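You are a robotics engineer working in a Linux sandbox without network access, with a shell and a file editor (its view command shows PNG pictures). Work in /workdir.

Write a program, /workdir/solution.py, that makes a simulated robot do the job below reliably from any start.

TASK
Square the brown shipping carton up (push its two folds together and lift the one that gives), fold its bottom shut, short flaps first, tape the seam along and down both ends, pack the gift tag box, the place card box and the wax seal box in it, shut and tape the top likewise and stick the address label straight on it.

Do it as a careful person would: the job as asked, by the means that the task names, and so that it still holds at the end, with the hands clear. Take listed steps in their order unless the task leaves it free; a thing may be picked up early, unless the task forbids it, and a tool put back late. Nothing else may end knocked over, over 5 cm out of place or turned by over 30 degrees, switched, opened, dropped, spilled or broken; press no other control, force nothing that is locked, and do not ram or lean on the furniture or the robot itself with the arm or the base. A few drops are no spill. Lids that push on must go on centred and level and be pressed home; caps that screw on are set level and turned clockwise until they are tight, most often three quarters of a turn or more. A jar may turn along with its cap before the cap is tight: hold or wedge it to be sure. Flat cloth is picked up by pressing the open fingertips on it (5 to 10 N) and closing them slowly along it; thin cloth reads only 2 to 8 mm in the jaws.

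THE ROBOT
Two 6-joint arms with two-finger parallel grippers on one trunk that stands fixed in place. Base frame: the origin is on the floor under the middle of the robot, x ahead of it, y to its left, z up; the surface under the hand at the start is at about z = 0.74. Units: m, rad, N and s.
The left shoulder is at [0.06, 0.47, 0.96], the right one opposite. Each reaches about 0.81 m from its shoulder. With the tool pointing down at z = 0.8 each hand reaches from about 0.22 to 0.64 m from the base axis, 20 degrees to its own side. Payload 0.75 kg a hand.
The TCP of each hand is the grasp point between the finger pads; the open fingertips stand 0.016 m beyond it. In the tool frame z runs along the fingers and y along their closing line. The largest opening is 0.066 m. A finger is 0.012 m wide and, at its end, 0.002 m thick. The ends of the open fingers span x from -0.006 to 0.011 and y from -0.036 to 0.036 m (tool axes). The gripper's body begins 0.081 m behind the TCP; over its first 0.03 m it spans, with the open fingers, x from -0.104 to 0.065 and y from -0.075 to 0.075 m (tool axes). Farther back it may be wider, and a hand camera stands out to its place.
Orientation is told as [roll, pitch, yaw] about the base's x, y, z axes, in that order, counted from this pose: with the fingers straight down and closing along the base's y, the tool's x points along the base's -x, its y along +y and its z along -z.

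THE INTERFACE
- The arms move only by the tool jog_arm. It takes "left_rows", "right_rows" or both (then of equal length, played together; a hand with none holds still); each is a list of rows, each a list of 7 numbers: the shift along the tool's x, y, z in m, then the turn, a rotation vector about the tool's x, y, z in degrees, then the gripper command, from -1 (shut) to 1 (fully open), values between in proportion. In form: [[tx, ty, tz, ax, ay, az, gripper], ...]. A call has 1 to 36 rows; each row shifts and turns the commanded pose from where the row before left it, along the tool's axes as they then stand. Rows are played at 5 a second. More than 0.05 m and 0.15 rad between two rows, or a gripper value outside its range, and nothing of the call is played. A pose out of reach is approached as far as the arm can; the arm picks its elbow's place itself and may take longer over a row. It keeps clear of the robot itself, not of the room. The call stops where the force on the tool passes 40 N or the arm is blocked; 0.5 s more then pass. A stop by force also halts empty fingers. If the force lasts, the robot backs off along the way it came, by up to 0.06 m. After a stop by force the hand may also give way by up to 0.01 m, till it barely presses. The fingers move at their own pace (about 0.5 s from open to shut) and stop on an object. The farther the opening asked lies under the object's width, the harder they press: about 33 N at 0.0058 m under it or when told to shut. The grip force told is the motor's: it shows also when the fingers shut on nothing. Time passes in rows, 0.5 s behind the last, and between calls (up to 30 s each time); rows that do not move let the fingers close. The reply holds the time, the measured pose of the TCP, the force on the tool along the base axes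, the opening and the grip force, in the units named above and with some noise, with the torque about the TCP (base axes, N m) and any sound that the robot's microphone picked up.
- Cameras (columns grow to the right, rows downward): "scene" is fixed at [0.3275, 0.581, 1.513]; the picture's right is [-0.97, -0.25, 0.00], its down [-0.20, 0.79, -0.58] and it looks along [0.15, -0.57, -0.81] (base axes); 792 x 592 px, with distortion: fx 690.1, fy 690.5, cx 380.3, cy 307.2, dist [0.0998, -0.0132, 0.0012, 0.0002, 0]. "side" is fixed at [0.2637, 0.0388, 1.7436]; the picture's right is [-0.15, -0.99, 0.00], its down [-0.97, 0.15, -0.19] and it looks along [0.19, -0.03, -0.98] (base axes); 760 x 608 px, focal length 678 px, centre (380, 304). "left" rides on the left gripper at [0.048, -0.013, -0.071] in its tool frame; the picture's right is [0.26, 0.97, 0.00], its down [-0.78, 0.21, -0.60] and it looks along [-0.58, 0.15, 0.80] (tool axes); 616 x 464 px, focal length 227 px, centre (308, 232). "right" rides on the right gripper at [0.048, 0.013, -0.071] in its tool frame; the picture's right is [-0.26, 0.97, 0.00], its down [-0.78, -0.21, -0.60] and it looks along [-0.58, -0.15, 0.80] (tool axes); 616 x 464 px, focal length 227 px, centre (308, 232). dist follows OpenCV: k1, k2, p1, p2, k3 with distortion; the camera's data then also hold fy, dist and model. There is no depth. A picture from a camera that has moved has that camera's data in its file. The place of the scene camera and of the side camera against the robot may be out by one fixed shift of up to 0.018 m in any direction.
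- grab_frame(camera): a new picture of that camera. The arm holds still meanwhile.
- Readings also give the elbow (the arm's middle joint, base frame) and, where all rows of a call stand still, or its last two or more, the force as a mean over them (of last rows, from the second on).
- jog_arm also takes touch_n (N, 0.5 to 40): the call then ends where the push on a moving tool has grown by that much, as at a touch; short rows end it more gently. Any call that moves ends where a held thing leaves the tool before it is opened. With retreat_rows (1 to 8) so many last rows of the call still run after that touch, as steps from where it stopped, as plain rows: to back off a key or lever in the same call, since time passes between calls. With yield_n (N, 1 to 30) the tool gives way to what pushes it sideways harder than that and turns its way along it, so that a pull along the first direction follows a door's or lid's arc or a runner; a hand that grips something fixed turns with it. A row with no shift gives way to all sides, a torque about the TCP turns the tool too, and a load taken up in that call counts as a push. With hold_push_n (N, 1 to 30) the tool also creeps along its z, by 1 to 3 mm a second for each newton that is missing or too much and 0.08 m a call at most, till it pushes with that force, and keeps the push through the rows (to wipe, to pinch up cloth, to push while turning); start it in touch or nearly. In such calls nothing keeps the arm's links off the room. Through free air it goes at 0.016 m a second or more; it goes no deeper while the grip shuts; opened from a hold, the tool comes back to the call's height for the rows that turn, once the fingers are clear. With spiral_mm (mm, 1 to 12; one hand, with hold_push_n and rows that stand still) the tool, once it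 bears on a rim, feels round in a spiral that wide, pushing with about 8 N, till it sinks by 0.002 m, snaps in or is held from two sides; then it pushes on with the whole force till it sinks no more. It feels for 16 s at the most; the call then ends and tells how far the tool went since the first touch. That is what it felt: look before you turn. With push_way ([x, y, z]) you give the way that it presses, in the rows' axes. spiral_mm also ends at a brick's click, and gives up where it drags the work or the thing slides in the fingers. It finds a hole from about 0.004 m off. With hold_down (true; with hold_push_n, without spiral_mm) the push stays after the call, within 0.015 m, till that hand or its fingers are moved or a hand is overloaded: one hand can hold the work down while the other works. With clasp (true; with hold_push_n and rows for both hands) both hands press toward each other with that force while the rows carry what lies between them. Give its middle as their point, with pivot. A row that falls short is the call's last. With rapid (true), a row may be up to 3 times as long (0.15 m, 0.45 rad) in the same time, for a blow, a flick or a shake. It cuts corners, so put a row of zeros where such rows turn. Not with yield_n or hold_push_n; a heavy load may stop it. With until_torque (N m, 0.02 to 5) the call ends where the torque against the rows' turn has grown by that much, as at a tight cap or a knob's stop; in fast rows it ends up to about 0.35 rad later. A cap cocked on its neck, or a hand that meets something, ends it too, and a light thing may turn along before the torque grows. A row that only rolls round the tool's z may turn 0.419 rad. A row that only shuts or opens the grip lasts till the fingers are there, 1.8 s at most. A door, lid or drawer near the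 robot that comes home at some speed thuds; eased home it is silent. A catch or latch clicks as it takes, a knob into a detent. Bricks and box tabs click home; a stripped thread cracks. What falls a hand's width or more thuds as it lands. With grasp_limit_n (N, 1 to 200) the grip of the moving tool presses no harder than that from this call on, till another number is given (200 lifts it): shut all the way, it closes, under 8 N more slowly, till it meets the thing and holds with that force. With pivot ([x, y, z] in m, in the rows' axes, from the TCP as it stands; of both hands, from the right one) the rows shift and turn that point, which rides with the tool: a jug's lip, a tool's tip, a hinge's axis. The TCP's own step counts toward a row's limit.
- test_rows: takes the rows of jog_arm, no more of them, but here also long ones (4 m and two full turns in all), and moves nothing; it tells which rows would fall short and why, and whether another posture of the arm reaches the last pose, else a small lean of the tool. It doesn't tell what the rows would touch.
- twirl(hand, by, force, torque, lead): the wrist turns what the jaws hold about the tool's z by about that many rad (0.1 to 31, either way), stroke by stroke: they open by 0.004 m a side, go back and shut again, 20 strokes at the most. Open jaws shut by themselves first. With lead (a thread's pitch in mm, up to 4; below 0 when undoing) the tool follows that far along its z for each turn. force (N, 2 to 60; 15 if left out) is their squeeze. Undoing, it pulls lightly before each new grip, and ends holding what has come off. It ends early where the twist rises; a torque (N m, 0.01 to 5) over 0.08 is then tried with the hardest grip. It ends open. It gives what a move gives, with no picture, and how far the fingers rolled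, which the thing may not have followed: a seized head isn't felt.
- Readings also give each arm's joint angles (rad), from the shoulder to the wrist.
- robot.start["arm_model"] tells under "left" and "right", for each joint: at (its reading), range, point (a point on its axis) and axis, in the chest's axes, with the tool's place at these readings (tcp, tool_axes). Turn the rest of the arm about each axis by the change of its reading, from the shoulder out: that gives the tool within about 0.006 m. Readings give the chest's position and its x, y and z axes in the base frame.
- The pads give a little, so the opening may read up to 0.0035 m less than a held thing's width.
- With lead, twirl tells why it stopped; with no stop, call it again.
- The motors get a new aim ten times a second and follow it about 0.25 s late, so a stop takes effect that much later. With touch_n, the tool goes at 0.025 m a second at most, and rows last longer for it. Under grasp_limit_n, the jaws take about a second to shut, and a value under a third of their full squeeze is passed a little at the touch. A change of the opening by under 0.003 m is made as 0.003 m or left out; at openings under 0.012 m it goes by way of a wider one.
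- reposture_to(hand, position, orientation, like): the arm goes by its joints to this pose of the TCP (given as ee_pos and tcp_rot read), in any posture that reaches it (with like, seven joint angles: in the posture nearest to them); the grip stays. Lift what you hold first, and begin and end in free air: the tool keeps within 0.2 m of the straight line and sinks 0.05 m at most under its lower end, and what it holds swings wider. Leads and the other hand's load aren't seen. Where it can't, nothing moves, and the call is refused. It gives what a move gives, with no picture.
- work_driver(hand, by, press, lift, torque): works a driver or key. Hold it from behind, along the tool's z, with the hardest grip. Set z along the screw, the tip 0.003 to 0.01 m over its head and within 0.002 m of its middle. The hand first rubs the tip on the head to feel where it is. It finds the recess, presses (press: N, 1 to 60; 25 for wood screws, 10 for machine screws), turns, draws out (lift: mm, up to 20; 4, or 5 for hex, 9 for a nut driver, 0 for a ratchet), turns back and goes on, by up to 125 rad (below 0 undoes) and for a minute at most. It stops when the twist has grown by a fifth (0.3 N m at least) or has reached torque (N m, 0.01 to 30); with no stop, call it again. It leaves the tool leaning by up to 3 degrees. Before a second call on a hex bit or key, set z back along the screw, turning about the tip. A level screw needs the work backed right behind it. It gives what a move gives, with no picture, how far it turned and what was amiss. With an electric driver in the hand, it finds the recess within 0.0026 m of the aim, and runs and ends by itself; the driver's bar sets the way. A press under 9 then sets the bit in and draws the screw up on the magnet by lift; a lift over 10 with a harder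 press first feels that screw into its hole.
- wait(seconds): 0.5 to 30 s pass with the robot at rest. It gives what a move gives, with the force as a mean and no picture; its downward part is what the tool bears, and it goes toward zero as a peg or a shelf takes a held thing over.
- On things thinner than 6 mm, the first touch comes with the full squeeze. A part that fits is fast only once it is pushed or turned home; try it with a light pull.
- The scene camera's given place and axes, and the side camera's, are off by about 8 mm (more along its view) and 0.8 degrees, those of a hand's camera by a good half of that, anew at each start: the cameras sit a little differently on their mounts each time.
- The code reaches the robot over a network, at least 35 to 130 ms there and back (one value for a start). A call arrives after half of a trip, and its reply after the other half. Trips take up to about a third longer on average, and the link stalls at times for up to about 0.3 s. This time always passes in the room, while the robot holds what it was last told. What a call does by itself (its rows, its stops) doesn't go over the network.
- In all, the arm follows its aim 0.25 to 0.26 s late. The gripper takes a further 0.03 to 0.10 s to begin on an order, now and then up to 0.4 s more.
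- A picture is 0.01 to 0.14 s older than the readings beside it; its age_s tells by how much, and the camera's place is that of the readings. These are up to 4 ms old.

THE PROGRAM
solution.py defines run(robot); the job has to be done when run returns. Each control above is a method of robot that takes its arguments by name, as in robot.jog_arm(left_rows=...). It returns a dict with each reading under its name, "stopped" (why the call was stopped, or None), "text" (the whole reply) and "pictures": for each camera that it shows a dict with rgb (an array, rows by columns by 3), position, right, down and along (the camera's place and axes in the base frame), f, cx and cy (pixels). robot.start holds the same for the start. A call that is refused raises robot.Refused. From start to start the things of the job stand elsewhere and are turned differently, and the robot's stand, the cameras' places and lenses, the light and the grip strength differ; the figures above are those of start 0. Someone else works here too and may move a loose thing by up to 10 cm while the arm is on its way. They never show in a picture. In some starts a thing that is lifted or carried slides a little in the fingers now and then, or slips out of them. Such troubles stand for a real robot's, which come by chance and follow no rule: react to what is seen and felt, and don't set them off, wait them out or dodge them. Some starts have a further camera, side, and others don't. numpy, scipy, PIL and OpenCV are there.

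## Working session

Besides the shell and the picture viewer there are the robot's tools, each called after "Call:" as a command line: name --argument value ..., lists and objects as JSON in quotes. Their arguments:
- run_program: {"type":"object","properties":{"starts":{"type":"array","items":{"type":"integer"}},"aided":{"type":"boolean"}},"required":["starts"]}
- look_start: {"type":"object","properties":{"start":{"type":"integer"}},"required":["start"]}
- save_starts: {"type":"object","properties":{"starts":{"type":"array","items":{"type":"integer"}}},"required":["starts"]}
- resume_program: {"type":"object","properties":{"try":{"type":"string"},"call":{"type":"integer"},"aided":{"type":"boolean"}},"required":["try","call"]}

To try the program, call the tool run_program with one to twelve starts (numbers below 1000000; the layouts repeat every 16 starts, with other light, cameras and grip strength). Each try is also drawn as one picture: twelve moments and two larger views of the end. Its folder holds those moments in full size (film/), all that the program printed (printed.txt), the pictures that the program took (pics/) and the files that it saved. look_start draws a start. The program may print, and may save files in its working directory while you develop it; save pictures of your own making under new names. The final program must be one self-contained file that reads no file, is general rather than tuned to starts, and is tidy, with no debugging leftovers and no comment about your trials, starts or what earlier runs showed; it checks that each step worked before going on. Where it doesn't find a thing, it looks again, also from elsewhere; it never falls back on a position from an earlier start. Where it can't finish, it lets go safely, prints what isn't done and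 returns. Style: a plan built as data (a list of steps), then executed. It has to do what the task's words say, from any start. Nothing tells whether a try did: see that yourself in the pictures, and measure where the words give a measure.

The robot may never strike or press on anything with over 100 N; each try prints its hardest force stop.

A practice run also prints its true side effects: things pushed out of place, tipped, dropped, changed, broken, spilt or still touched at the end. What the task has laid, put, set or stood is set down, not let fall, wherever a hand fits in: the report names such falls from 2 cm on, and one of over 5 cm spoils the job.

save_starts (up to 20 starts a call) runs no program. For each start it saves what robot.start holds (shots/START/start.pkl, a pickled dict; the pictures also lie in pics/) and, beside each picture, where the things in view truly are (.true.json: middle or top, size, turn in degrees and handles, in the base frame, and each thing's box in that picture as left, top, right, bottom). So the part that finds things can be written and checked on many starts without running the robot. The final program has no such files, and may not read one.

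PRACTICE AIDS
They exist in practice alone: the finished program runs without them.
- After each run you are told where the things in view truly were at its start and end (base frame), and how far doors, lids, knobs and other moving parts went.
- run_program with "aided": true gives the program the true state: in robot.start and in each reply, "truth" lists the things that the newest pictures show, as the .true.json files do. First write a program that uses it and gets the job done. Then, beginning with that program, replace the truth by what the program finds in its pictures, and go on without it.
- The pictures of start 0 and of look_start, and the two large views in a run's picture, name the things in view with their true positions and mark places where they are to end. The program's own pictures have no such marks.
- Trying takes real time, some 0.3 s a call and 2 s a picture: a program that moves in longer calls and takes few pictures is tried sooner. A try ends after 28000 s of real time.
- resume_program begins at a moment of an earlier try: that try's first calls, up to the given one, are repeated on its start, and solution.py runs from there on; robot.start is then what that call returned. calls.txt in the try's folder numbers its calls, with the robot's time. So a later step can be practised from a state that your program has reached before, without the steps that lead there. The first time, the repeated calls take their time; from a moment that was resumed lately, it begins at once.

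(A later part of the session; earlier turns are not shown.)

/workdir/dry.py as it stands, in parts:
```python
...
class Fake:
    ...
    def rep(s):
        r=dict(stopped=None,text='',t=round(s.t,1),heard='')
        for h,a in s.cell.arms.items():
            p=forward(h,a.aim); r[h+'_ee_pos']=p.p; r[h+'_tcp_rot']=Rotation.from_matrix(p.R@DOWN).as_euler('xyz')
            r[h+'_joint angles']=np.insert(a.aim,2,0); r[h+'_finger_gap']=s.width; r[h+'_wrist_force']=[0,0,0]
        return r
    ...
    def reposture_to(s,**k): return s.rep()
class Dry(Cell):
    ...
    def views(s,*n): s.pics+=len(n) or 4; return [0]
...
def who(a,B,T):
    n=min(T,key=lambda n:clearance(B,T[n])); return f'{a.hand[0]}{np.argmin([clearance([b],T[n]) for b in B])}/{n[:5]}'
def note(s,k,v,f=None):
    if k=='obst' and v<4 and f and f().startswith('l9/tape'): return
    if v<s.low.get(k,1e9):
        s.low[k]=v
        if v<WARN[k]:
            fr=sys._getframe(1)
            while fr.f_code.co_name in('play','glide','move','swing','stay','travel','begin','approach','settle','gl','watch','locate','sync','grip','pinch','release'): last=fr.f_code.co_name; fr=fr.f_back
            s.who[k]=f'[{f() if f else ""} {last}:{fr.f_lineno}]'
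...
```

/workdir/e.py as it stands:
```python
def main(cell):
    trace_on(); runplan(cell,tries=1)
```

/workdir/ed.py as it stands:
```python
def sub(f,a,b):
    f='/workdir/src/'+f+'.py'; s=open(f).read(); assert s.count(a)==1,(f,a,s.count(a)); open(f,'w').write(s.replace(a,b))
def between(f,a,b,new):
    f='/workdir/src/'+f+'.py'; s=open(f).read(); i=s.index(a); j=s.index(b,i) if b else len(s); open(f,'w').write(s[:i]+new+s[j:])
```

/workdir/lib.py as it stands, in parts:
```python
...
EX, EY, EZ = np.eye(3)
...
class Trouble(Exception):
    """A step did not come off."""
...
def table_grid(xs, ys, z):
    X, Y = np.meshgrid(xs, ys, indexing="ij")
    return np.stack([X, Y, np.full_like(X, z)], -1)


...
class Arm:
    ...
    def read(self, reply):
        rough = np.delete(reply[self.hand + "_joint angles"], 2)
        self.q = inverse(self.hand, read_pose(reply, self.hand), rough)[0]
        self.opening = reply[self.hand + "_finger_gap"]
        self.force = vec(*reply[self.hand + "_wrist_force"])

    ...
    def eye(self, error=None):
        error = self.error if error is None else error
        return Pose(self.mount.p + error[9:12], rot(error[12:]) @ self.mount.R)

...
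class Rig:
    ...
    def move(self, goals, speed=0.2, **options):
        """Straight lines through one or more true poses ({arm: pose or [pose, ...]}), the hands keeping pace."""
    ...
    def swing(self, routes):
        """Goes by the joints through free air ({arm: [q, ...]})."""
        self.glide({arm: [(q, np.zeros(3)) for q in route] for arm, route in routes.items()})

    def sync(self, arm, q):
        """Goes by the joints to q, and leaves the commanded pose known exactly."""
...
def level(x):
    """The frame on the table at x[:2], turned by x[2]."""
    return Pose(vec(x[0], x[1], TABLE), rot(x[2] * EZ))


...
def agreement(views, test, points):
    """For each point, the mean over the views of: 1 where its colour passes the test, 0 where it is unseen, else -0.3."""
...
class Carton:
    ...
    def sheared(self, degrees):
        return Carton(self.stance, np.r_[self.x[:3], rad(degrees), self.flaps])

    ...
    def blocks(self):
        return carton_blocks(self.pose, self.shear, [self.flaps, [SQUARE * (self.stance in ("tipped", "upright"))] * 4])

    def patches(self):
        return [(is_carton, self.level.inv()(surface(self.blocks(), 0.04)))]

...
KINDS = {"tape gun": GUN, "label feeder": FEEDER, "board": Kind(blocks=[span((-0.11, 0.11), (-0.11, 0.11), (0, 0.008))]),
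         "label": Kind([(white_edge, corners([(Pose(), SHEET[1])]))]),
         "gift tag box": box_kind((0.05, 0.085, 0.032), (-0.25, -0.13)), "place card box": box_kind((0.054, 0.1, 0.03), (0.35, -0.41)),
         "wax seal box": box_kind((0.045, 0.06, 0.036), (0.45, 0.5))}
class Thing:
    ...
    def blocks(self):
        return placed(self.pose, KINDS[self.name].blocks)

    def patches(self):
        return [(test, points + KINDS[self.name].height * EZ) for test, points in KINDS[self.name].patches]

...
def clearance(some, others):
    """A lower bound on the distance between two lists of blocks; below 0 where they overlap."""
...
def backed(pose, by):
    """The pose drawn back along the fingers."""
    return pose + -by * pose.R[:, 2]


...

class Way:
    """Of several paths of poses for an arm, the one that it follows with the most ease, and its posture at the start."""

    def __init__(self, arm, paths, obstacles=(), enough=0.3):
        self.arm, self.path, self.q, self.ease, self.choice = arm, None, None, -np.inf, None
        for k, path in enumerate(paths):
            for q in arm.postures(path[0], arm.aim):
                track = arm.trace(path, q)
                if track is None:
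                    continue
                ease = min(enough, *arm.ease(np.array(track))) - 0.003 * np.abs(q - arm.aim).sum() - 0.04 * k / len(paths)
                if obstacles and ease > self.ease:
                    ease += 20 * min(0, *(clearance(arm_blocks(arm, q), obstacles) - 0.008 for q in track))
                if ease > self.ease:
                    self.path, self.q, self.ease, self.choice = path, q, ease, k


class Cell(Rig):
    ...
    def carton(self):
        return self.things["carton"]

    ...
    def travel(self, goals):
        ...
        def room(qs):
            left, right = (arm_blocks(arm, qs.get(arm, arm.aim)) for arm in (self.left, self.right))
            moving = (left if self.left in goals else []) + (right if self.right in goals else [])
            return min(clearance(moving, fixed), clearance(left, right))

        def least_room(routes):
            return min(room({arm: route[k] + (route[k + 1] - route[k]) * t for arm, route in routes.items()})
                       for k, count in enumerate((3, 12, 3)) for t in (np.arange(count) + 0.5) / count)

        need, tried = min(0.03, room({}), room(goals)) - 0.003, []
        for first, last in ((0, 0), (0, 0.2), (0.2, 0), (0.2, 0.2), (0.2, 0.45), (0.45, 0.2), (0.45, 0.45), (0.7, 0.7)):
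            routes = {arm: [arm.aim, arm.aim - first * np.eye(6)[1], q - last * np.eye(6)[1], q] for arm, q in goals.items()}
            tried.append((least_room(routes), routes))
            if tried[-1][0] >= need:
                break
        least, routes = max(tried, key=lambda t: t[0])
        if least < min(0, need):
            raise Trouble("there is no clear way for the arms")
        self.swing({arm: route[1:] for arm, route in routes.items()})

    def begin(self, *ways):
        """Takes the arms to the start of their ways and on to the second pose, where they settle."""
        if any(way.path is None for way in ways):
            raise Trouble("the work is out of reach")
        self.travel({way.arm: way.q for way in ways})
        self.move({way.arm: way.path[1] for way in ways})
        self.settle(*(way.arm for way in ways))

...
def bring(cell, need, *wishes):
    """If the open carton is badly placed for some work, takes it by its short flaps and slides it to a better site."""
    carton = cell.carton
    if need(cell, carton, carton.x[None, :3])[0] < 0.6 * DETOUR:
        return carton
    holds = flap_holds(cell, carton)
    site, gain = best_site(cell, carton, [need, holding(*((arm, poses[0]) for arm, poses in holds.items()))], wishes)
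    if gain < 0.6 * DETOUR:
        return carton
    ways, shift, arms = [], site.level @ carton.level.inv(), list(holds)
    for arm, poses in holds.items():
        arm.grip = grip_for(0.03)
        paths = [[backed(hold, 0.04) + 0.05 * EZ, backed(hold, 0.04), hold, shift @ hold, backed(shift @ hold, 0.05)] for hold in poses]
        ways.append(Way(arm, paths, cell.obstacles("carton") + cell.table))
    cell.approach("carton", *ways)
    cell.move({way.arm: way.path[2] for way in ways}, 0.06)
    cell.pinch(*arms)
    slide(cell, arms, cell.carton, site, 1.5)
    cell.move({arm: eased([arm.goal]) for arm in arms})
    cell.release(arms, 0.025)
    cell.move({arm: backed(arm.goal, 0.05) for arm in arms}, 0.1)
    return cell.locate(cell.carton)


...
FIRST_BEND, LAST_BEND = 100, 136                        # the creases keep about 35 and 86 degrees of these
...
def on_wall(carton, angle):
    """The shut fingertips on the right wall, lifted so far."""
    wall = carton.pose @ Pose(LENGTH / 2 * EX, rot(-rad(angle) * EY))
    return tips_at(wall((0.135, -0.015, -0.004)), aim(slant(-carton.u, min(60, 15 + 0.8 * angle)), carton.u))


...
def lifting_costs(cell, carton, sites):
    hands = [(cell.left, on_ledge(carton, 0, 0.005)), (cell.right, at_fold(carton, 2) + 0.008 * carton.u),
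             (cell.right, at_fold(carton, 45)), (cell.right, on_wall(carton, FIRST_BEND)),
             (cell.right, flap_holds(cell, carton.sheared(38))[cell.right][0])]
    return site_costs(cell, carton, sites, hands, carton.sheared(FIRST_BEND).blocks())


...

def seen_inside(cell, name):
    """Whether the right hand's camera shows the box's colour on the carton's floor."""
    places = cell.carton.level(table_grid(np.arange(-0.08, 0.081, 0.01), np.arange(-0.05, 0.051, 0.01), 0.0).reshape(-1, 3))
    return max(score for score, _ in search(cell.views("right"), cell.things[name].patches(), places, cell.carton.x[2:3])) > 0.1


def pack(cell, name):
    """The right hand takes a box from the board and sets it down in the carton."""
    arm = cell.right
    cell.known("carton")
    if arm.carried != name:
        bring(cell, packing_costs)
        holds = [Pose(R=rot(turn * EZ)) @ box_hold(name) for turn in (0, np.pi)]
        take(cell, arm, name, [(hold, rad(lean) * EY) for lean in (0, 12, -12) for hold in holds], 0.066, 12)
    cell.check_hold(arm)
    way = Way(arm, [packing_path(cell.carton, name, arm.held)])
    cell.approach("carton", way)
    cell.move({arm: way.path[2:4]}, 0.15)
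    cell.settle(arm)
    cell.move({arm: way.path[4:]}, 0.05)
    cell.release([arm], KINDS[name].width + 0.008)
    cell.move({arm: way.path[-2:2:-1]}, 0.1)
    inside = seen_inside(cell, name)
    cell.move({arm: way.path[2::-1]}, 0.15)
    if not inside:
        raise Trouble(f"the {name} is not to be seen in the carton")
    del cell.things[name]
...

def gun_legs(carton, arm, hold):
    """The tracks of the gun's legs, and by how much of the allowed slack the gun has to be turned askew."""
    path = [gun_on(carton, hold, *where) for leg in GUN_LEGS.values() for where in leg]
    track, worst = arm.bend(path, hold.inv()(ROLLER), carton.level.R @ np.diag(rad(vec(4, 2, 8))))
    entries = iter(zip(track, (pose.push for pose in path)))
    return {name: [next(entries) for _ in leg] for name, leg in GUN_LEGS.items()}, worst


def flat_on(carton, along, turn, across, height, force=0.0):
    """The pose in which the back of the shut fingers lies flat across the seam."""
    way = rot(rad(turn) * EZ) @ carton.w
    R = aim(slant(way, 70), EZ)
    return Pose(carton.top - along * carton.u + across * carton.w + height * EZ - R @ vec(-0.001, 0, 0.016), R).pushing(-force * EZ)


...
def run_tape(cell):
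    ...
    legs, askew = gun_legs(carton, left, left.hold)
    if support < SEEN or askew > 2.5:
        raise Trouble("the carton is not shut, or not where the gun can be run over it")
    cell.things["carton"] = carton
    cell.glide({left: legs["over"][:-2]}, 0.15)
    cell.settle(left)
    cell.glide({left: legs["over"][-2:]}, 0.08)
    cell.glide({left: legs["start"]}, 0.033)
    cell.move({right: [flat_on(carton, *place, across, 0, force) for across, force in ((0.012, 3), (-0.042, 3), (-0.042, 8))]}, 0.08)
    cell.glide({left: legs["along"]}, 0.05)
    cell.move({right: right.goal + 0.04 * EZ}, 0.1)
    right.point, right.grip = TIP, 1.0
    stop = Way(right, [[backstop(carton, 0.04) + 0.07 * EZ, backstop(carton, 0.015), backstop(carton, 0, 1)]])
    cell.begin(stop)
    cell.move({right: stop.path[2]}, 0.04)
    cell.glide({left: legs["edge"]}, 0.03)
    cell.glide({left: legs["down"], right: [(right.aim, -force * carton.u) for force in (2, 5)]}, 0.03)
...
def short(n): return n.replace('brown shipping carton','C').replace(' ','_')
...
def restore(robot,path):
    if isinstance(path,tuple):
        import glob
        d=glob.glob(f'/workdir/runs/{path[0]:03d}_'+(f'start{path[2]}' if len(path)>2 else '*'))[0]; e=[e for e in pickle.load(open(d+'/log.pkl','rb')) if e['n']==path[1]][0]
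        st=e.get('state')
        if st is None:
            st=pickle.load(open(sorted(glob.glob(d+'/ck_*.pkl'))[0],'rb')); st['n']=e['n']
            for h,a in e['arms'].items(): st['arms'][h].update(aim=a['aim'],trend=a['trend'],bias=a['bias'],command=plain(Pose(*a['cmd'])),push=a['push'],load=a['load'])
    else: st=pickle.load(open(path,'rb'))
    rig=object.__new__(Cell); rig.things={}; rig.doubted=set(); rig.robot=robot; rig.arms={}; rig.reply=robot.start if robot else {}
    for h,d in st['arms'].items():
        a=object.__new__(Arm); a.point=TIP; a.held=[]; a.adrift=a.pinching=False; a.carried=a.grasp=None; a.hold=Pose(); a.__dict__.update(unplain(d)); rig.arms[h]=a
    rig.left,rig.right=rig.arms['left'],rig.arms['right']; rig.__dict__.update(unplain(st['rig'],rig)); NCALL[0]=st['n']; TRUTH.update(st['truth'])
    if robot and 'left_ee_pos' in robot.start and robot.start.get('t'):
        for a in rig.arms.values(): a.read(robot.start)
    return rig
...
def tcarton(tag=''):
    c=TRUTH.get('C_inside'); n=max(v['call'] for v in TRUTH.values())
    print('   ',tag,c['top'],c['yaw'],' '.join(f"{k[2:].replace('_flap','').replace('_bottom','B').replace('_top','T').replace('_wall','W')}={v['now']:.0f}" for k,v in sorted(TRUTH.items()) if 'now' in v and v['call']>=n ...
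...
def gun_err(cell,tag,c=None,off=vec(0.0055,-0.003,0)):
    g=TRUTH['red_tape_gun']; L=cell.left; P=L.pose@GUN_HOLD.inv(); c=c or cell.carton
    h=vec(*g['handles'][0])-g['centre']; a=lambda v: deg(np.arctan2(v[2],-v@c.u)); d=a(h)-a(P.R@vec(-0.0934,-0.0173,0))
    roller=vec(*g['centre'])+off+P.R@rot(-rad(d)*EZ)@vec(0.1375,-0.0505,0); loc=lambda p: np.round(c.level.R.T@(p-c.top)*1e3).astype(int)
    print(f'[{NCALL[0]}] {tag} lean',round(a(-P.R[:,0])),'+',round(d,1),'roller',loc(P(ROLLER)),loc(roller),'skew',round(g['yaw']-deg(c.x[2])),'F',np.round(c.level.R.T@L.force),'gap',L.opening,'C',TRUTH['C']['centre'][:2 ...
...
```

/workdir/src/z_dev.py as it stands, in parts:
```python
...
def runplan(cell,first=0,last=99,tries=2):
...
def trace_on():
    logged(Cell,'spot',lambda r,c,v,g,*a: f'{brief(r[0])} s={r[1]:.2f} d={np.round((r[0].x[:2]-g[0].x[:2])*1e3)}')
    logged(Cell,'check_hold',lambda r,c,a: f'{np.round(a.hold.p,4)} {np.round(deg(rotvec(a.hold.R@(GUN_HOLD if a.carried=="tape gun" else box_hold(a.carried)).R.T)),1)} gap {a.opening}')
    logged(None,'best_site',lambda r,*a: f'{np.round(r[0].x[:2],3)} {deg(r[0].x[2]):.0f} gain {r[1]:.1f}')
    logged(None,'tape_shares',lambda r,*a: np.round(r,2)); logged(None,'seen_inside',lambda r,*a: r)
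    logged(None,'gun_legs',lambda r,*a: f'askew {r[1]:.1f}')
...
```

```bash
cd /workdir; head -n 42 runs/071_start15/out.txt | cut -c1-170; cat > t.py <<'E'
import sys,glob; from lib import *
run,st,a,b=map(int,sys.argv[1:5])
d=glob.glob(f'/workdir/runs/{run:03d}_start{st}')[0]; L=pickle.load(open(d+'/log.pkl','rb'))
last=None
for e in L:
    if a<=e['n']<=b:
        T={short(t['name']):t for t in e['rep'].get('truth',[])}
        c=T.get('C_inside'); g=T.get('red_tape_gun')
        s=' '.join(map(str,[c and (c['top'],c['yaw']),'gun',g and (g['centre'],g['yaw']),' '.join(f"{k[2:].replace('_flap','').replace('_bottom','B').replace('_top','T').replace('_wall','W').replace('front','f').replace('back','b').replace('left','l').replace('right','r')}={v['now']:.0f}" for k,v in sorted(T.items()) if 'now' in v and abs(v['now'])>3),e['rep'].get('heard','')]))
        if s!=last: print(e['n'],s)
        last=s
E
cp t.py tr.py; python3 tr.py 71 15 44 95
```

```text
--- 0 set the cameras and the arms against the mat [call 0 t=0.0]
--- 1 find the things [call 26 t=31.4]
[31]   spot tape gun [0.5953 0.2943 0.7677] -90.2 s=0.80 d=[ 75. 314.]
[31]   spot label feeder [0.4317 0.2566 0.7396] -102.6 s=0.70 d=[-88. 277.]
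[31]   spot gift tag box [ 0.6109 -0.355   0.7628] 15.0 s=0.88 d=[  91. -335.]
[31]   spot place card box [ 0.4674 -0.3819  0.7631] 14.8 s=0.87 d=[ -53. -362.]
[31]   spot wax seal box [ 0.5181 -0.2906  0.766 ] 15.1 s=0.81 d=[  -2. -271.]
[31]   spot lying [0.4874 0.0325] [-87.    1.7   1.8  -1.7  -0.4   0. ] s=0.78 d=[-33.  52.]
--- 2 lift the flat carton's fold [call 31 t=33.8]
[31]   best_site [0.507 0.052] -90 gain 1.6
[38]   spot lying [0.4873 0.034 ] [-87.2   2.1   2.8  -5.7  -0.9  -0.6] s=0.78 d=[-0.  2.]
[46]   spot lying [0.5116 0.0538] [-88.8   2.3   1.5  -5.4   0.8  -2.2] s=0.81 d=[5. 2.]
[53]   spot lying [0.5115 0.0542] [-88.9   2.5   0.3  -7.9   0.8  -4.4] s=0.80 d=[-0.  0.]
[62]   spot lying [0.5185 0.0608] [-87.3  28.6   0.3  -6.1   0.2   0.3] s=0.67 d=[7. 7.]
[71]   spot lying [0.5216 0.078 ] [-80.9  36.6  -0.1  -0.1   1.9  -4.6] s=0.74 d=[10. 24.]
--- 3 square the carton up [call 71 t=86.6]
[71]   best_site [ 0.479 -0.018] -90 gain 10.8
[78]   spot lying [0.5231 0.0804] [-82.2  30.1   1.9  -2.5   2.3  -1.8] s=0.67 d=[1. 2.]
[89]   spot lying [ 0.4968 -0.0216] [-95.1  34.3   0.3  -0.2   1.5  -1.9] s=0.79 d=[18. -4.]
[96]   spot lying [ 0.4965 -0.0217] [-95.2  34.7   0.6  -0.3   1.8   0. ] s=0.67 d=[-0. -0.]
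[106]   spot lying [ 0.4979 -0.0157] [-93.8  90.9   0.2  -0.6   2.9   1.9] s=0.75 d=[1. 6.]
--- 4 stand it with its bottom up [call 106 t=142.4]
[106]   best_site [0.409 0.038] -80 gain 442.0
[113]   spot lying [ 0.4977 -0.0166] [-93.9  91.5   0.   -0.3   2.7   2.4] s=0.70 d=[-0. -1.]
[123]   spot upturned [0.4101 0.042 ] [-80.1  89.   -0.3   1.1   1.1   1.4] s=0.75 d=[1. 4.]
--- 5 fold the bottom's short flaps [call 123 t=167.4]
[130]   spot upturned [0.4094 0.042 ] [-80.2  89.3   0.2   0.2   0.4   1.7] s=0.72 d=[-1. -0.]
[138]   spot upturned [0.4065 0.041 ] [-79.8  88.6  -0.8  57.2   0.6  57.2] s=0.77 d=[-3. -1.]
--- 6 fold the bottom's long flaps [call 138 t=185.1]
[145]   spot upturned [0.4053 0.0415] [-79.8  89.2  -0.1  56.5  -0.4  56.4] s=0.64 d=[-1.  1.]
[164]   best_site [0.409 0.038] -80 gain 0.0
[171]   spot upturned [0.4068 0.0423] [-80.1  90.   43.7  88.   43.9  87.8] s=0.79 d=[2. 1.]
--- 7 tape the bottom [call 171 t=246.8]
[171]   best_site [0.409 0.038] -80 gain 0.0
[178]   spot tape gun [0.591  0.2998 0.7687] -97.0 s=0.64 d=[-4.  6.]
[182]   gun_legs askew 1.0
[187]   check_hold [-0.0815 -0.0209  0.0027] [-1.6  0.7 -2.2] gap 0.0217
[187]   gun_legs askew 0.8
[194]   spot upturned [0.4067 0.042 ] [-80.1  90.   40.8  87.9  43.7  87.8] s=0.80 d=[-0. -0.]
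[199]   gun_legs askew 0.8
[203]   >> ['heard: rip, rip, rip']
[205]   >> ['heard: snap']
44 ([0.467, 0.053, 0.818], -89.0) gun ([0.58, 0.33, 0.769], -90.0) bW=178 
47 ([0.467, 0.053, 0.818], -89.0) gun None bW=178 
57 ([0.471, 0.053, 0.819], -90.0) gun None bW=178 
58 ([0.474, 0.058, 0.819], -87.0) gun None bW=152 lW=28 rW=28 
63 ([0.478, 0.072, 0.819], -81.0) gun None bW=87 lW=93 rW=93 
65 ([0.478, 0.072, 0.819], -81.0) gun None bW=142 lW=38 rW=38 
66 ([0.477, 0.072, 0.819], -81.0) gun None bW=143 lW=37 rW=37 
73 ([0.478, 0.075, 0.818], -82.0) gun None bW=150 lW=30 rW=30 
79 ([0.492, 0.082, 0.818], -87.0) gun None bW=149 lW=31 rW=31 
80 ([0.493, 0.081, 0.819], -87.0) gun None bW=145 lW=35 rW=35 
81 ([0.452, -0.018, 0.819], -95.0) gun None bW=145 lW=35 rW=35 
83 ([0.452, -0.018, 0.818], -95.0) gun None bW=145 lW=35 rW=35 
```

```bash
cd /workdir; cat dry.py; cat ed.py
```

```text
# kinematic dry run of the whole plan on saved layouts: arms reach their aim exactly, perception returns what is expected
import sys,os,io,pickle,time
import lib
from lib import *
from functools import partial
W=pickle.load(open(os.environ.get('W','/workdir/worlds16.pkl'),'rb')); START=pickle.load(open('/workdir/shots/15/start.pkl','rb'))
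class Refused(Exception): pass
class Fake:
    start=START; Refused=Refused; t=0
    def rep(s):
        r=dict(stopped=None,text='',t=round(s.t,1),heard='')
        for h,a in s.cell.arms.items():
            p=forward(h,a.aim); r[h+'_ee_pos']=p.p; r[h+'_tcp_rot']=Rotation.from_matrix(p.R@DOWN).as_euler('xyz')
            r[h+'_joint angles']=np.insert(a.aim,2,0); r[h+'_finger_gap']=s.width; r[h+'_wrist_force']=[0,0,0]
        return r
    def jog_arm(s,**k): s.t+=0.6+0.2*len(k.get('left_rows') or k.get('right_rows')); return s.rep()
    def wait(s,seconds): s.t+=seconds; return s.rep()
    def reposture_to(s,**k): return s.rep()
class Dry(Cell):
    def look(s,n): s.pics+=1
    def views(s,*n): s.pics+=len(n) or 4; return [0]
    def spot(s,views,guesses,within=0): return guesses[0],0.9
    def approach(s,name,*ways):
        if name in KINDS: s.robot.width=KINDS[name].width
        s.target=name; super().approach(name,*ways)
    def play(s,tracks,**o):
        n=max(len(t) for t in tracks.values()); fixed=s.obstacles('carton','board',s.target)
        for k in list(range(0,n,3))+[n-1]:
            qs={a:(tracks[a][min(k,len(tracks[a])-1)][0] if a in tracks else a.aim) for a in s.arms.values()}; B={a:arm_blocks(a,q) for a,q in qs.items()}
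            for a in tracks:
                q=qs[a]; note(s,'q3'+a.hand[0],deg(q[2])); note(s,'lim',deg(min((q-Q_LOW).min(),(Q_HIGH-q).min()))); note(s,'table',1e3*clearance(B[a][8:12],s.table)); note(s,'body',1e3*clearance(B[a][:-1],fixed[:1])); note(s,'obst',1e3*clearance(B[a],fixed[1:]),lambda:who(a,B[a],{n:t.blocks() for n,t in s.things.items() if n not in('carton','board',s.target,a.carried)}|dict(leaf=fixed[1:2])))
            note(s,'arms',1e3*clearance(B[s.left],B[s.right]),lambda:who(s.left,B[s.left],{f'r{j}':[b] for j,b in enumerate(B[s.right])}))
        super().play(tracks,**o)
def who(a,B,T):
    n=min(T,key=lambda n:clearance(B,T[n])); return f'{a.hand[0]}{np.argmin([clearance([b],T[n]) for b in B])}/{n[:5]}'
def note(s,k,v,f=None):
    if k=='obst' and v<4 and f and f().startswith('l9/tape'): return
    if v<s.low.get(k,1e9):
        s.low[k]=v
        if v<WARN[k]:
            fr=sys._getframe(1)
            while fr.f_code.co_name in('play','glide','move','swing','stay','travel','begin','approach','settle','gl','watch','locate','sync','grip','pinch','release'): last=fr.f_code.co_name; fr=fr.f_back
            s.who[k]=f'[{f() if f else ""} {last}:{fr.f_lineno}]'
Carton.fitted=lambda s,*a:(s,0.9); Thing.fitted=lambda s,*a:(s,0.9)
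lib.seen_inside=lambda *a:True; lib.tape_shares=lambda *a:(1,1,1); lib.agreement=lambda *a:np.ones(1)
for f in ('slide',):
    def wrapd(f,g):
        def h(cell,*a,**k): cell.tags.append(f if f=='slide' else f'push{a[1]:.2f}'); return g(cell,*a,**k)
        return h
    setattr(lib,f,wrapd(f,getattr(lib,f)))
_gl=lib.gun_legs
def gl(c,a,h): r=_gl(c,a,h); note(CELL[0],'-askew',-r[1]*10); return r
lib.gun_legs=gl; CELL=[None]
WARN=dict(table=4,q3l=41,q3r=41,lim=6,body=3,obst=4,arms=0); WARN['-askew']=-15
def dry(s,verbose):
    w=W[s]; robot=Fake(); robot.width=0; cell=robot.cell=CELL[0]=Dry(robot); cell.mat=w['mat']; cell.pics=0; cell.target=None
    for a in cell.arms.values(): a.aim=a.q=parked(a); a.command=forward(a.hand,a.aim)
    cell.things={n:Carton('lying',x) if n=='carton' else Thing(n).at(x) for n,x in w.items() if n!='mat'}
    b=np.array([w[n] for n in BOXES]); cell.things['board']=Thing('board').at(np.r_[b[:,:2].mean(0),b[0,2]])
    out=[]; t=time.time()
    for k,(text,step,*args) in list(enumerate(PLAN+[('leave',leave)]))[2:]:
        cell.low={}; cell.who={}; cell.tags=[]; err=None
        try: step(cell,*args)
        except Trouble as e:
            import traceback; err=f'{e} @'+'<'.join(f'{f.name}:{f.lineno}' for f in traceback.extract_tb(sys.exc_info()[2])[:0:-1][:4])
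        bad=' '.join(f'{n}={v:.0f}{cell.who.get(n,"")}' for n,v in cell.low.items() if v<WARN[n] or verbose)
        c=cell.carton.x; where=f'({c[0]:.2f},{c[1]:.2f},{deg(c[2]):.0f})' if cell.tags or step is roll_up else ''
        if bad or err or where: out.append(f'{k}:{step.__name__[:10]}{where}{"".join("+"+t for t in cell.tags)} {bad}'+(f' FAIL {err}' if err else ''))
        if err: break
    return f'#{s} t={robot.t:.0f} p={cell.pics} cpu={time.time()-t:.0f} '+(' | ' if not verbose else '\n').join(out)
if __name__=='__main__':
    from multiprocessing import Pool
    S=[int(a) for a in sys.argv[1:] if a[0]!='-'] or list(W)
    with Pool(2) as p:
        for r in p.imap(partial(dry,verbose='-v' in sys.argv),S): print(r,flush=True)
def sub(f,a,b):
    f='/workdir/src/'+f+'.py'; s=open(f).read(); assert s.count(a)==1,(f,a,s.count(a)); open(f,'w').write(s.replace(a,b))
def between(f,a,b,new):
    f='/workdir/src/'+f+'.py'; s=open(f).read(); i=s.index(a); j=s.index(b,i) if b else len(s); open(f,'w').write(s[:i]+new+s[j:])
```

```bash
cd /workdir; python3 - <<'E'
from ed import *
between('f_cell','        def least_room(routes):','    def begin(self','''        def least_room(routes):
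            return min(room({arm: route[k] + (route[k + 1] - route[k]) * t for arm, route in routes.items()})
                       for k, count in enumerate((3, 6, 1, 6, 3)) for t in (np.arange(count) + 0.5) / count)

        need, tried = min(0.03, room({}), room(goals)) - 0.003, []
        for raised in ((0, 0), (0, 0.2), (0.2, 0), (0.2, 0.2), (0.2, 0.45), (0.45, 0.2), (0.45, 0.45), (0.7, 0.7)):
            routes = {arm: joint_route(arm.aim, q, *raised) for arm, q in goals.items()}
            tried.append((least_room(routes), routes))
            if tried[-1][0] >= need:
                break
        least, routes = max(tried, key=lambda t: t[0])
        if least < min(0, need):
            raise Trouble("there is no clear way for the arms")
        hopping = [arm for arm, route in routes.items() if route[2][4] != route[3][4]]
        if hopping:
            self.swing({arm: route[1:3] for arm, route in routes.items()})
        for arm in hopping:
            self.sync(arm, routes[arm][3])
        self.swing({arm: route[4:] if hopping else [route[1], route[2], route[4], route[5]] for arm, route in routes.items()})

''')
sub('f_cell','class Way:','''def joint_route(start, end, first, last):
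    """A route of the joints on which the arm is raised so far at first and at last. Rows can't take the wrist through its
    straight pose, so the middle leg is a hop over that, or else has no length."""
    a, b = start - first * np.eye(6)[1], end - last * np.eye(6)[1]
    crossing = a[4] * b[4] < 0
    middle, hop = a + (a[4] / (a[4] - b[4]) if crossing else 0.5) * (b - a), 0.15 * crossing * np.sign(a[4]) * np.eye(6)[4]
    return [start, a, middle + hop, middle - hop, b, end]


class Way:''')
sub('l_tape',"cell.move({right: [flat_on(carton, *place, across, 0, force) for across, force in ((0.012, 3), (-0.042, 3), (-0.042, 8))]}, 0.08)",
"cell.move({right: [flat_on(carton, *place, *where) for where in HOLDER_ASIDE]}, 0.08)")
sub('l_tape',"\n\ndef gun_legs(","\nHOLDER_ASIDE = [(0.014, 0), (0.014, 0.014), (-0.042, 0.014), (-0.042, 0), (-0.042, 0, 8)]      # across, height and force\n\n\ndef gun_legs(")
between('j_pack','def seen_inside','def pack(','''def seen_inside(cell, name):
    """Whether the right hand's camera shows at least 3 square centimetres of the box's colour low in the carton."""
    places = cell.carton.level(table_grid(np.arange(-0.1, 0.1, 0.002), np.arange(-0.07, 0.07, 0.002), 0.03).reshape(-1, 3))
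    return np.sum(agreement(cell.views("right"), KINDS[name].patches[0][0], places) > 0.4) * 0.002 ** 2 > 0.0003


''')
sub('g_site',"[backed(hold, 0.04) + 0.05 * EZ, backed(hold, 0.04), hold,","[backed(hold, 0.06) + 0.04 * EZ, backed(hold, 0.06), hold,")
sub('g_site',"cell.move({arm: backed(arm.goal, 0.05) for arm in arms}, 0.1)\n    return cell.locate","cell.move({arm: backed(arm.goal, 0.06) for arm in arms}, 0.1)\n    return cell.locate")
sub('h_square',"carton.sheared(FIRST_BEND).blocks()","carton.sheared(FIRST_BEND + 6).blocks()")
sub('h_square',"wall((0.135, -0.015, -0.004))","wall((0.135, -0.028, -0.004))")
s=open('dry.py').read()
s=s.replace("    def play(s,tracks,**o):","""    def begin(s,*ways):
        s.free=True; super().begin(*ways); s.free=False
    def play(s,tracks,**o):""")
s=s.replace("            note(s,'arms'","""                if getattr(s,'free',0) and a.carried!='tape gun' and k>2: note(s,'touch',1e3*clearance(B[a],s.carton.blocks()),lambda:who(a,B[a],{f'c{j}':[b] for j,b in enumerate(s.carton.blocks())}))
            note(s,'arms'""").replace("WARN=dict(","WARN=dict(touch=5,").replace("def reposture_to(s,**k): return s.rep()","def reposture_to(s,**k): s.cell.tags.append('hop'); return s.rep()")
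open('dry.py','w').write(s)
E
./mk e.py; OMP_NUM_THREADS=1 python3 dry.py 2>&1 | cut -c1-900
```

```text
#0 t=585 p=173 cpu=15 2:lift_fold(0.47,0.11,-95)+slide  | 4:roll_up(0.41,0.04,-80)  | 6:fold_long_(0.41,0.04,-80)+hop+hop  | 7:tape_seam(0.41,0.04,-80)+hop+hop  | 8:tip_over(0.55,0.02,-90)+hop+hop+hop+hop  | 9:roll_up(0.38,-0.02,-90)  | 13:fold_short(0.38,-0.02,-90)+hop+hop  | 14:fold_long_(0.42,-0.00,-90)+hop+slide+hop  | 15:tape_seam(0.42,-0.00,-90)+hop+hop+hop+hop  | 16:stick_labe(0.42,-0.00,-90)+hop+hop 
#1 t=632 p=189 cpu=15 2:lift_fold(0.51,0.14,-90)+slide  | 3:bend_squar(0.51,0.09,-90)+hop+slide+hop  | 4:roll_up(0.46,0.11,-90)  | 6:fold_long_(0.47,0.05,-80)+slide  | 7:tape_seam(0.47,0.05,-80)+hop+hop+hop q3r=38[ approach:1903] | 8:tip_over(0.54,0.05,-90)+hop+hop+hop+hop  | 9:roll_up(0.47,-0.02,-65)  | 12:pack q3r=41[ approach:1645] | 13:fold_short(0.46,0.08,-95)+slide q3r=41[ approach:1334] | 14:fold_long_(0.46,0.02,-85)+hop+slide+hop  | 15:tape_seam(0.46,0.02,-85)+hop+hop+hop  | 16:stick_labe(0.46,0.02,-85)+hop+hop 
#2 t=577 p=173 cpu=15 3:bend_squar(0.48,0.07,-85)+hop+slide+hop  | 4:roll_up(0.43,0.05,-80)  | 6:fold_long_(0.43,0.05,-80)+hop+hop  | 7:tape_seam(0.43,0.05,-80)+hop+hop obst=4[l18/label move:1590] | 8:tip_over(0.55,0.02,-90)+hop+hop+hop+hop  | 9:roll_up(0.41,-0.02,-90)  | 13:fold_short(0.41,-0.02,-90)+hop+hop  | 14:fold_long_(0.41,-0.02,-90)+hop+hop obst=3[l11/label move:1760] | 15:tape_seam(0.41,-0.02,-90)+hop+hop+hop obst=4[l18/label move:1590] | 16:stick_labe(0.41,-0.02,-90)+hop+hop 
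#3 t=578 p=173 cpu=15 2:lift_fold(0.48,0.08,-80)+slide  | 4:roll_up(0.41,0.04,-80)  | 6:fold_long_(0.41,0.04,-80)+hop+hop  | 7:tape_seam(0.41,0.04,-80)+hop+hop  | 8:tip_over(0.55,0.02,-90)+hop+hop+hop+hop  | 9:roll_up(0.38,-0.05,-85)  | 13:fold_short(0.38,-0.05,-85)+hop+hop  | 14:fold_long_(0.42,0.01,-85)+hop+slide+hop  | 15:tape_seam(0.42,0.01,-85)+hop+hop+hop  | 16:stick_labe(0.42,0.01,-85)+hop+hop 
#4 t=593 p=173 cpu=16 2:lift_fold(0.51,0.11,-95)+slide  | 4:roll_up(0.41,0.04,-80)  | 6:fold_long_(0.41,0.04,-80)+hop+hop  | 7:tape_seam(0.41,0.04,-80)+hop+hop  | 8:tip_over(0.55,0.04,-90)+hop+hop+hop+hop  | 9:roll_up(0.35,0.01,-90)  | 13:fold_short(0.35,0.01,-90)+hop+hop  | 14:fold_long_(0.42,-0.00,-90)+hop+slide+hop  | 15:tape_seam(0.42,-0.00,-90)+hop+hop+hop+hop  | 16:stick_labe(0.42,-0.00,-90)+hop+hop 
#5 t=580 p=173 cpu=16 2:lift_fold(0.50,0.08,-85)+slide  | 4:roll_up(0.41,0.04,-80)  | 6:fold_long_(0.41,0.04,-80)+hop+hop  | 7:tape_seam(0.41,0.04,-80)+hop+hop  | 8:tip_over(0.55,0.02,-90)+hop+hop+hop+hop  | 9:roll_up(0.37,-0.03,-90)  | 13:fold_short(0.37,-0.03,-90)+hop+hop  | 14:fold_long_(0.43,0.01,-85)+hop+slide+hop  | 15:tape_seam(0.43,0.01,-85)+hop+hop+hop  | 16:stick_labe(0.43,0.01,-85)+hop+hop 
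#6 t=587 p=173 cpu=16 2:lift_fold(0.47,-0.05,-100)+slide  | 4:roll_up(0.38,0.01,-85)  | 6:fold_long_(0.38,0.01,-85)+hop+hop  | 7:tape_seam(0.38,0.01,-85)+hop+hop  | 8:tip_over(0.55,-0.00,-90)+hop+hop+hop+hop  | 9:roll_up(0.36,-0.03,-95)  | 13:fold_short(0.36,-0.03,-95)+hop+hop  | 14:fold_long_(0.43,0.01,-90)+hop+slide+hop  | 15:tape_seam(0.43,0.01,-90)+hop+hop+hop+hop 
#7 t=580 p=173 cpu=16 2:lift_fold(0.47,0.04,-105)+slide  | 4:roll_up(0.40,0.04,-80)  | 6:fold_long_(0.40,0.04,-80)+hop+hop  | 7:tape_seam(0.40,0.04,-80)+hop+hop  | 8:tip_over(0.54,0.05,-90)+hop+hop+hop+hop  | 9:roll_up(0.39,-0.02,-90)  | 13:fold_short(0.39,-0.02,-90)+hop+hop  | 14:fold_long_(0.43,0.01,-85)+hop+slide+hop  | 15:tape_seam(0.43,0.01,-85)+hop+hop+hop  | 16:stick_labe(0.43,0.01,-85)+hop+hop 
#8 t=589 p=173 cpu=16 2:lift_fold(0.47,-0.05,-95)+slide  | 4:roll_up(0.37,0.01,-85)  | 6:fold_long_(0.37,0.01,-85)+hop+hop  | 7:tape_seam(0.37,0.01,-85)+hop+hop  | 8:tip_over(0.52,-0.00,-85)+hop+hop+hop+hop  | 9:roll_up(0.36,-0.10,-55)  | 14:fold_long_(0.43,-0.00,-90)+hop+slide+hop  | 15:tape_seam(0.43,-0.00,-90)+hop+hop+hop+hop 
#9 t=575 p=173 cpu=17 2:lift_fold(0.52,0.01,-85)+slide obst=-2[r7/gift  move:1422] | 4:roll_up(0.39,0.02,-80)  | 6:fold_long_(0.39,0.02,-80)+hop+hop  | 7:tape_seam(0.39,0.02,-80)+hop+hop  | 8:tip_over(0.54,0.02,-90)+hop+hop+hop+hop  | 9:roll_up(0.32,-0.03,-90)  | 13:fold_short(0.32,-0.03,-90)+hop+hop  | 14:fold_long_(0.42,-0.02,-100)+hop+slide+hop obst=1[l11/label move:1782] | 15:tape_seam(0.42,-0.02,-100)+hop+hop+hop arms=-6[l10/r12 glide:1914] -askew=-18[ gl:1899] | 16:stick_labe(0.42,-0.02,-100)+hop+hop 
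#10 t=590 p=173 cpu=16 2:lift_fold body=3[ move:1422] | 3:bend_squar(0.47,-0.00,-95)+hop+slide+hop  | 4:roll_up(0.42,0.04,-80)  | 6:fold_long_(0.42,0.04,-80)+hop+hop  | 7:tape_seam(0.42,0.04,-80)+hop+hop  | 8:tip_over(0.54,0.05,-90)+hop+hop+hop+hop  | 9:roll_up(0.39,-0.00,-75)  | 14:fold_long_(0.43,-0.00,-90)+hop+slide+hop  | 15:tape_seam(0.43,-0.00,-90)+hop+hop+hop+hop  | 16:stick_labe(0.43,-0.00,-90)+hop+hop 
#11 t=593 p=181 cpu=16 2:lift_fold(0.48,0.07,-90)+slide  | 3:bend_squar(0.48,-0.00,-90)+hop+slide+hop  | 4:roll_up(0.43,0.05,-80)  | 6:fold_long_(0.43,0.05,-80)+hop+hop  | 7:tape_seam(0.43,0.05,-80)+hop+hop  | 8:tip_over(0.54,0.07,-90)+hop+hop+hop+hop  | 9:roll_up(0.43,-0.03,-70)  | 14:fold_long_(0.43,0.01,-85)+hop+hop+slide+hop+hop  | 15:tape_seam(0.43,0.01,-85)+hop+hop+hop  | 16:stick_labe(0.43,0.01,-85)+hop+hop 
#12 t=578 p=173 cpu=16 2:lift_fold(0.49,0.07,-85)+slide  | 4:roll_up(0.42,0.04,-80)  | 6:fold_long_(0.42,0.04,-80)+hop+hop  | 7:tape_seam(0.42,0.04,-80)+hop+hop  | 8:tip_over(0.54,0.05,-90)+hop+hop+hop+hop  | 9:roll_up(0.39,-0.02,-90)  | 13:fold_short(0.39,-0.02,-90)+hop+hop  | 14:fold_long_(0.43,0.01,-85)+hop+slide+hop  | 15:tape_seam(0.43,0.01,-85)+hop+hop+hop 
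#13 t=573 p=165 cpu=16 2:lift_fold obst=-1[r7/place move:1422] | 4:roll_up(0.41,0.04,-80)  | 6:fold_long_(0.41,0.04,-80)+hop+hop  | 7:tape_seam(0.41,0.04,-80)+hop+hop  | 8:tip_over(0.55,0.04,-90)+hop+hop+hop+hop  | 9:roll_up(0.38,-0.00,-80)  | 14:fold_long_(0.42,-0.00,-90)+hop+slide+hop  | 15:tape_seam(0.42,-0.00,-90)+hop+hop+hop+hop  | 16:stick_labe(0.42,-0.00,-90)+hop+hop 
#14 t=593 p=173 cpu=17 3:bend_squar(0.47,-0.02,-95)+hop+slide+hop  | 4:roll_up(0.41,0.04,-80)  | 6:fold_long_(0.41,0.04,-80)+hop+hop  | 7:tape_seam(0.41,0.04,-80)+hop+hop  | 8:tip_over(0.54,0.04,-90)+hop+hop+hop+hop  | 9:roll_up(0.39,-0.07,-70)  | 14:fold_long_(0.41,-0.02,-95)+hop+hop+slide+hop+hop  | 15:tape_seam(0.41,-0.02,-95)+hop+hop+hop+hop arms=-1[l10/r12 glide:1914] -askew=-15[ gl:1899] | 16:stick_labe(0.41,-0.02,-95)+hop+hop 
#15 t=587 p=173 cpu=17 2:lift_fold obst=-7[r3/wax s move:1422] | 3:bend_squar(0.47,-0.02,-90)+hop+slide+hop  | 4:roll_up(0.41,0.04,-80)  | 6:fold_long_(0.41,0.04,-80)+hop+hop  | 7:tape_seam(0.41,0.04,-80)+hop+hop  | 8:tip_over(0.55,0.02,-90)+hop+hop+hop+hop  | 9:roll_up(0.40,-0.07,-70)  | 14:fold_long_(0.42,-0.02,-90)+hop+hop+slide+hop+hop  | 15:tape_seam(0.42,-0.02,-90)+hop+hop+hop  | 16:stick_labe(0.42,-0.02,-90)+hop+hop 
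```

```bash
cd /workdir; cat > e.py <<'E'
RESUME='/workdir/runs/071_start3/ck_10.pkl'
def main(cell):
    trace_on(); runplan(cell,10,tries=2)
E
sed -i 's/logged(None,.seen_inside.,lambda r,\*a: r)/logged(None,"seen_inside",lambda r,*a: r)/' src/z_dev.py; ./mk e.py
```

```text
(no output)
```

Call:
resume_program --try "runs/071_start3" --call 244 --aided true

```text
start 3: the program ran to its end; ended at 679 s after 238 calls; force stops 0; side effects: order label is still touched; picture: runs/072_start3/film.png
truly, at the start (base frame, m): gift tag box middle [0.426, -0.323, 0.764], turned 15.0 degrees; brown shipping carton inside top [0.402, 0.038, 0.818], turned -81.0 degrees; place card box middle [0.569, -0.295, 0.763], turned 15.0 degrees; wax seal box middle [0.519, -0.386, 0.766], turned 15.0 degrees; address label middle [0.328, 0.32, 0.815], turned -80.0 degrees; brown shipping carton left bottom flap middle [0.358, 0.061, 0.748], turned to 0.0 degrees (shut 90.0, open 0.0); brown shipping carton front bottom flap middle [0.359, 0.03, 0.742], turned to 0.0 degrees (shut 90.0, open 0.0); brown shipping carton left wall middle [0.437, 0.074, 0.748], turned to 2.0 degrees (shut 90.0, open 0.0); label feeder middle [0.372, 0.328, 0.777], turned -80.0 degrees; brown shipping carton left top flap middle [0.516, 0.086, 0.748], turned to 0.0 degrees (shut 90.0, open 0.0); brown shipping carton front top flap middle [0.524, 0.057, 0.742], turned to 0.0 degrees (shut 90.0, open 0.0); brown shipping carton back bottom flap middle [0.383, -0.118, 0.751], turned to 0.0 degrees (shut 90.0, open 0.0); brown shipping carton back wall middle [0.465, -0.104, 0.751], turned to 178.0 degrees (shut 90.0, open 0.0); brown shipping carton right bottom flap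 middle [0.391, -0.147, 0.744], turned to -0.0 degrees (shut 90.0, open 0.0); brown shipping carton right wall middle [0.47, -0.134, 0.744], turned to 2.0 degrees (shut 90.0, open 0.0); brown shipping carton back top flap middle [0.548, -0.091, 0.751], turned to 0.0 degrees (shut 90.0, open 0.0)
truly, at the end (base frame, m): brown shipping carton middle [0.508, 0.037, 0.787], turned -79.0 degrees; address label middle [0.317, 0.323, 0.884], turned -76.0 degrees; label feeder middle [0.372, 0.328, 0.777], turned -80.0 degrees; brown shipping carton left wall middle [0.412, 0.129, 0.787], turned to 91.3 degrees (shut 90.0, open 0.0); brown shipping carton left top flap middle [0.418, 0.091, 0.829], turned to 90.0 degrees (shut 90.0, open 0.0); brown shipping carton back top flap middle [0.394, 0.018, 0.833], turned to 90.3 degrees (shut 90.0, open 0.0); brown shipping carton back wall middle [0.357, 0.011, 0.787], turned to 88.7 degrees (shut 90.0, open 0.0); red tape gun middle [0.571, 0.423, 0.769], turned -95.0 degrees; brown shipping carton front top flap middle [0.471, 0.029, 0.833], turned to 90.3 degrees (shut 90.0, open 0.0); brown shipping carton right top flap middle [0.447, -0.043, 0.829], turned to 90.0 degrees (shut 90.0, open 0.0); brown shipping carton right wall middle [0.453, -0.081, 0.787], turned to 91.3 degrees (shut 90.0, open 0.0)
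truly, parts that move: brown shipping carton left bottom flap turns from 90 (shut) to 0 (open) degrees: 0 at the start, 0 to 100.8 on the way, 89.7 at the end; brown shipping carton front bottom flap turns from 90 (shut) to 0 (open) degrees: 0 at the start, 0 to 90.3 on the way, 90 at the end; brown shipping carton left wall turns from 90 (shut) to 0 (open) degrees: 2 at the start, 2 to 135 on the way, 91.3 at the end; brown shipping carton left top flap turns from 90 (shut) to 0 (open) degrees: 0 at the start, 0 to 99.3 on the way, 90 at the end; brown shipping carton front top flap turns from 90 (shut) to 0 (open) degrees: 0 at the start, -2.3 to 90.3 on the way, 90.3 at the end; brown shipping carton back bottom flap turns from 90 (shut) to 0 (open) degrees: 0 at the start, -0.3 to 90.3 on the way, 90 at the end; brown shipping carton back wall turns from 90 (shut) to 0 (open) degrees: 178 at the start, 45 to 178 on the way, 88.7 at the end; brown shipping carton right bottom flap turns from 90 (shut) to 0 (open) degrees: -0 at the start, -0 to 100.8 on the way, 89.7 at the end
```

```bash
cd /workdir; W=190 ./last 1
```

```text
## runs/072_start3
--- 10 pack the gift tag box [call 244 t=370.9]
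[251]   spot gift tag box [ 0.4341 -0.3063  0.7657] 14.9 s=0.76 d=[3. 1.]
[259]   check_hold [0.0018 0.016  0.0174] [-2.6  0.4 -2.1] gap 0.0488
[266]   spot upright [0.3834 0.028 ] [-79.9  88.8   1.4   0.2   1.8   0.9] s=0.72 d=[0. 1.]
[272]   seen_inside True
--- 11 pack the place card box [call 273 t=402.3]
[280]   spot place card box [ 0.5751 -0.2779  0.7607] 14.2 s=0.47 d=[0. 1.]
[288]   check_hold [ 0.0015 -0.0235  0.0187] [   1.1    7.1 -179.4] gap 0.0534
[295]   spot upright [0.3837 0.0268] [-79.8  88.7   1.5  -0.4   1.4   0.2] s=0.74 d=[ 0. -1.]
[301]   seen_inside True
--- 12 pack the wax seal box [call 302 t=431.9]
[309]   spot wax seal box [ 0.5285 -0.3715  0.7686] 14.5 s=0.53 d=[ 5. -1.]
[317]   check_hold [ 0.0041 -0.0046  0.0169] [  -3.2    5.  -175.6] gap 0.0437
[324]   spot upright [0.3837 0.0268] [-79.8  88.8   1.4  -0.2   0.9   0.1] s=0.71 d=[-0. -0.]
[330]   seen_inside True
--- 13 fold the top's short flaps [call 331 t=461.9]
[338]   spot upright [0.3844 0.0301] [-79.3  88.5   1.6   1.2   1.2   1.3] s=0.75 d=[1. 3.]
[346]   spot upright [0.3822 0.0291] [-79.7  88.7   1.2  57.   -0.4  49.4] s=0.77 d=[-2. -1.]
--- 14 fold the top's long flaps [call 346 t=480.5]
[353]   spot upright [0.3827 0.0298] [-79.3  88.7   1.   55.5   0.3  46.7] s=0.77 d=[0. 1.]
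[374]   best_site [0.437 0.038] -80 gain 7.0
[384]   spot upright [0.4372 0.0365] [-79.9  88.7  42.5  88.   43.9  88. ] s=0.84 d=[ 0. -1.]
--- 15 tape the top [call 384 t=545.8]
[384]   best_site [0.437 0.037] -80 gain 0.0
[391]   spot tape gun [0.5891 0.4077 0.7695] -92.9 s=0.59 d=[-5. -1.]
[395]   gun_legs askew 1.3
[400]   check_hold [-0.0797 -0.0288  0.002 ] [0.3 0.5 1.5] gap 0.0218
[400]   gun_legs askew 1.4
[407]   spot upright [0.4374 0.0363] [-80.1  89.1  42.5  88.   44.8  88. ] s=0.84 d=[ 0. -0.]
[412]   gun_legs askew 1.4
[416]   >> ['heard: rip, rip']
[418]   >> ['heard: rip, rip, rip']
[422]   >> ['heard: rip']
[427]   >> ['heard: rip, rip, snap, rip']
[429]   >> ['heard: snap']
[448]   spot upright [0.4373 0.0393] [-78.8  88.6  90.   90.   89.9  90. ] s=0.84 d=[0. 3.]
[448]   tape_shares [1.   0.56 1.  ]
--- 16 stick the address label on [call 448 t=643.1]
[455]   spot label feeder [0.3773 0.3444 0.7403] -80.0 s=0.63 d=[-0.  1.]
[460] TROUBLE the label is not in the fingers @take_label:2000<stick_label:2009
[465]   spot upright [0.4374 0.0393] [-78.7  88.6  90.   90.   89.8  89.9] s=0.83 d=[ 0. -0.]
[470]   spot label feeder [0.3772 0.3434 0.74  ] -79.9 s=0.56 d=[-0. -1.]
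[477]   spot label feeder [0.3772 0.3444 0.739 ] -79.7 s=0.49 d=[-0.  1.]
[482] TROUBLE the label is not in the fingers @take_label:2000<stick_label:2009
```

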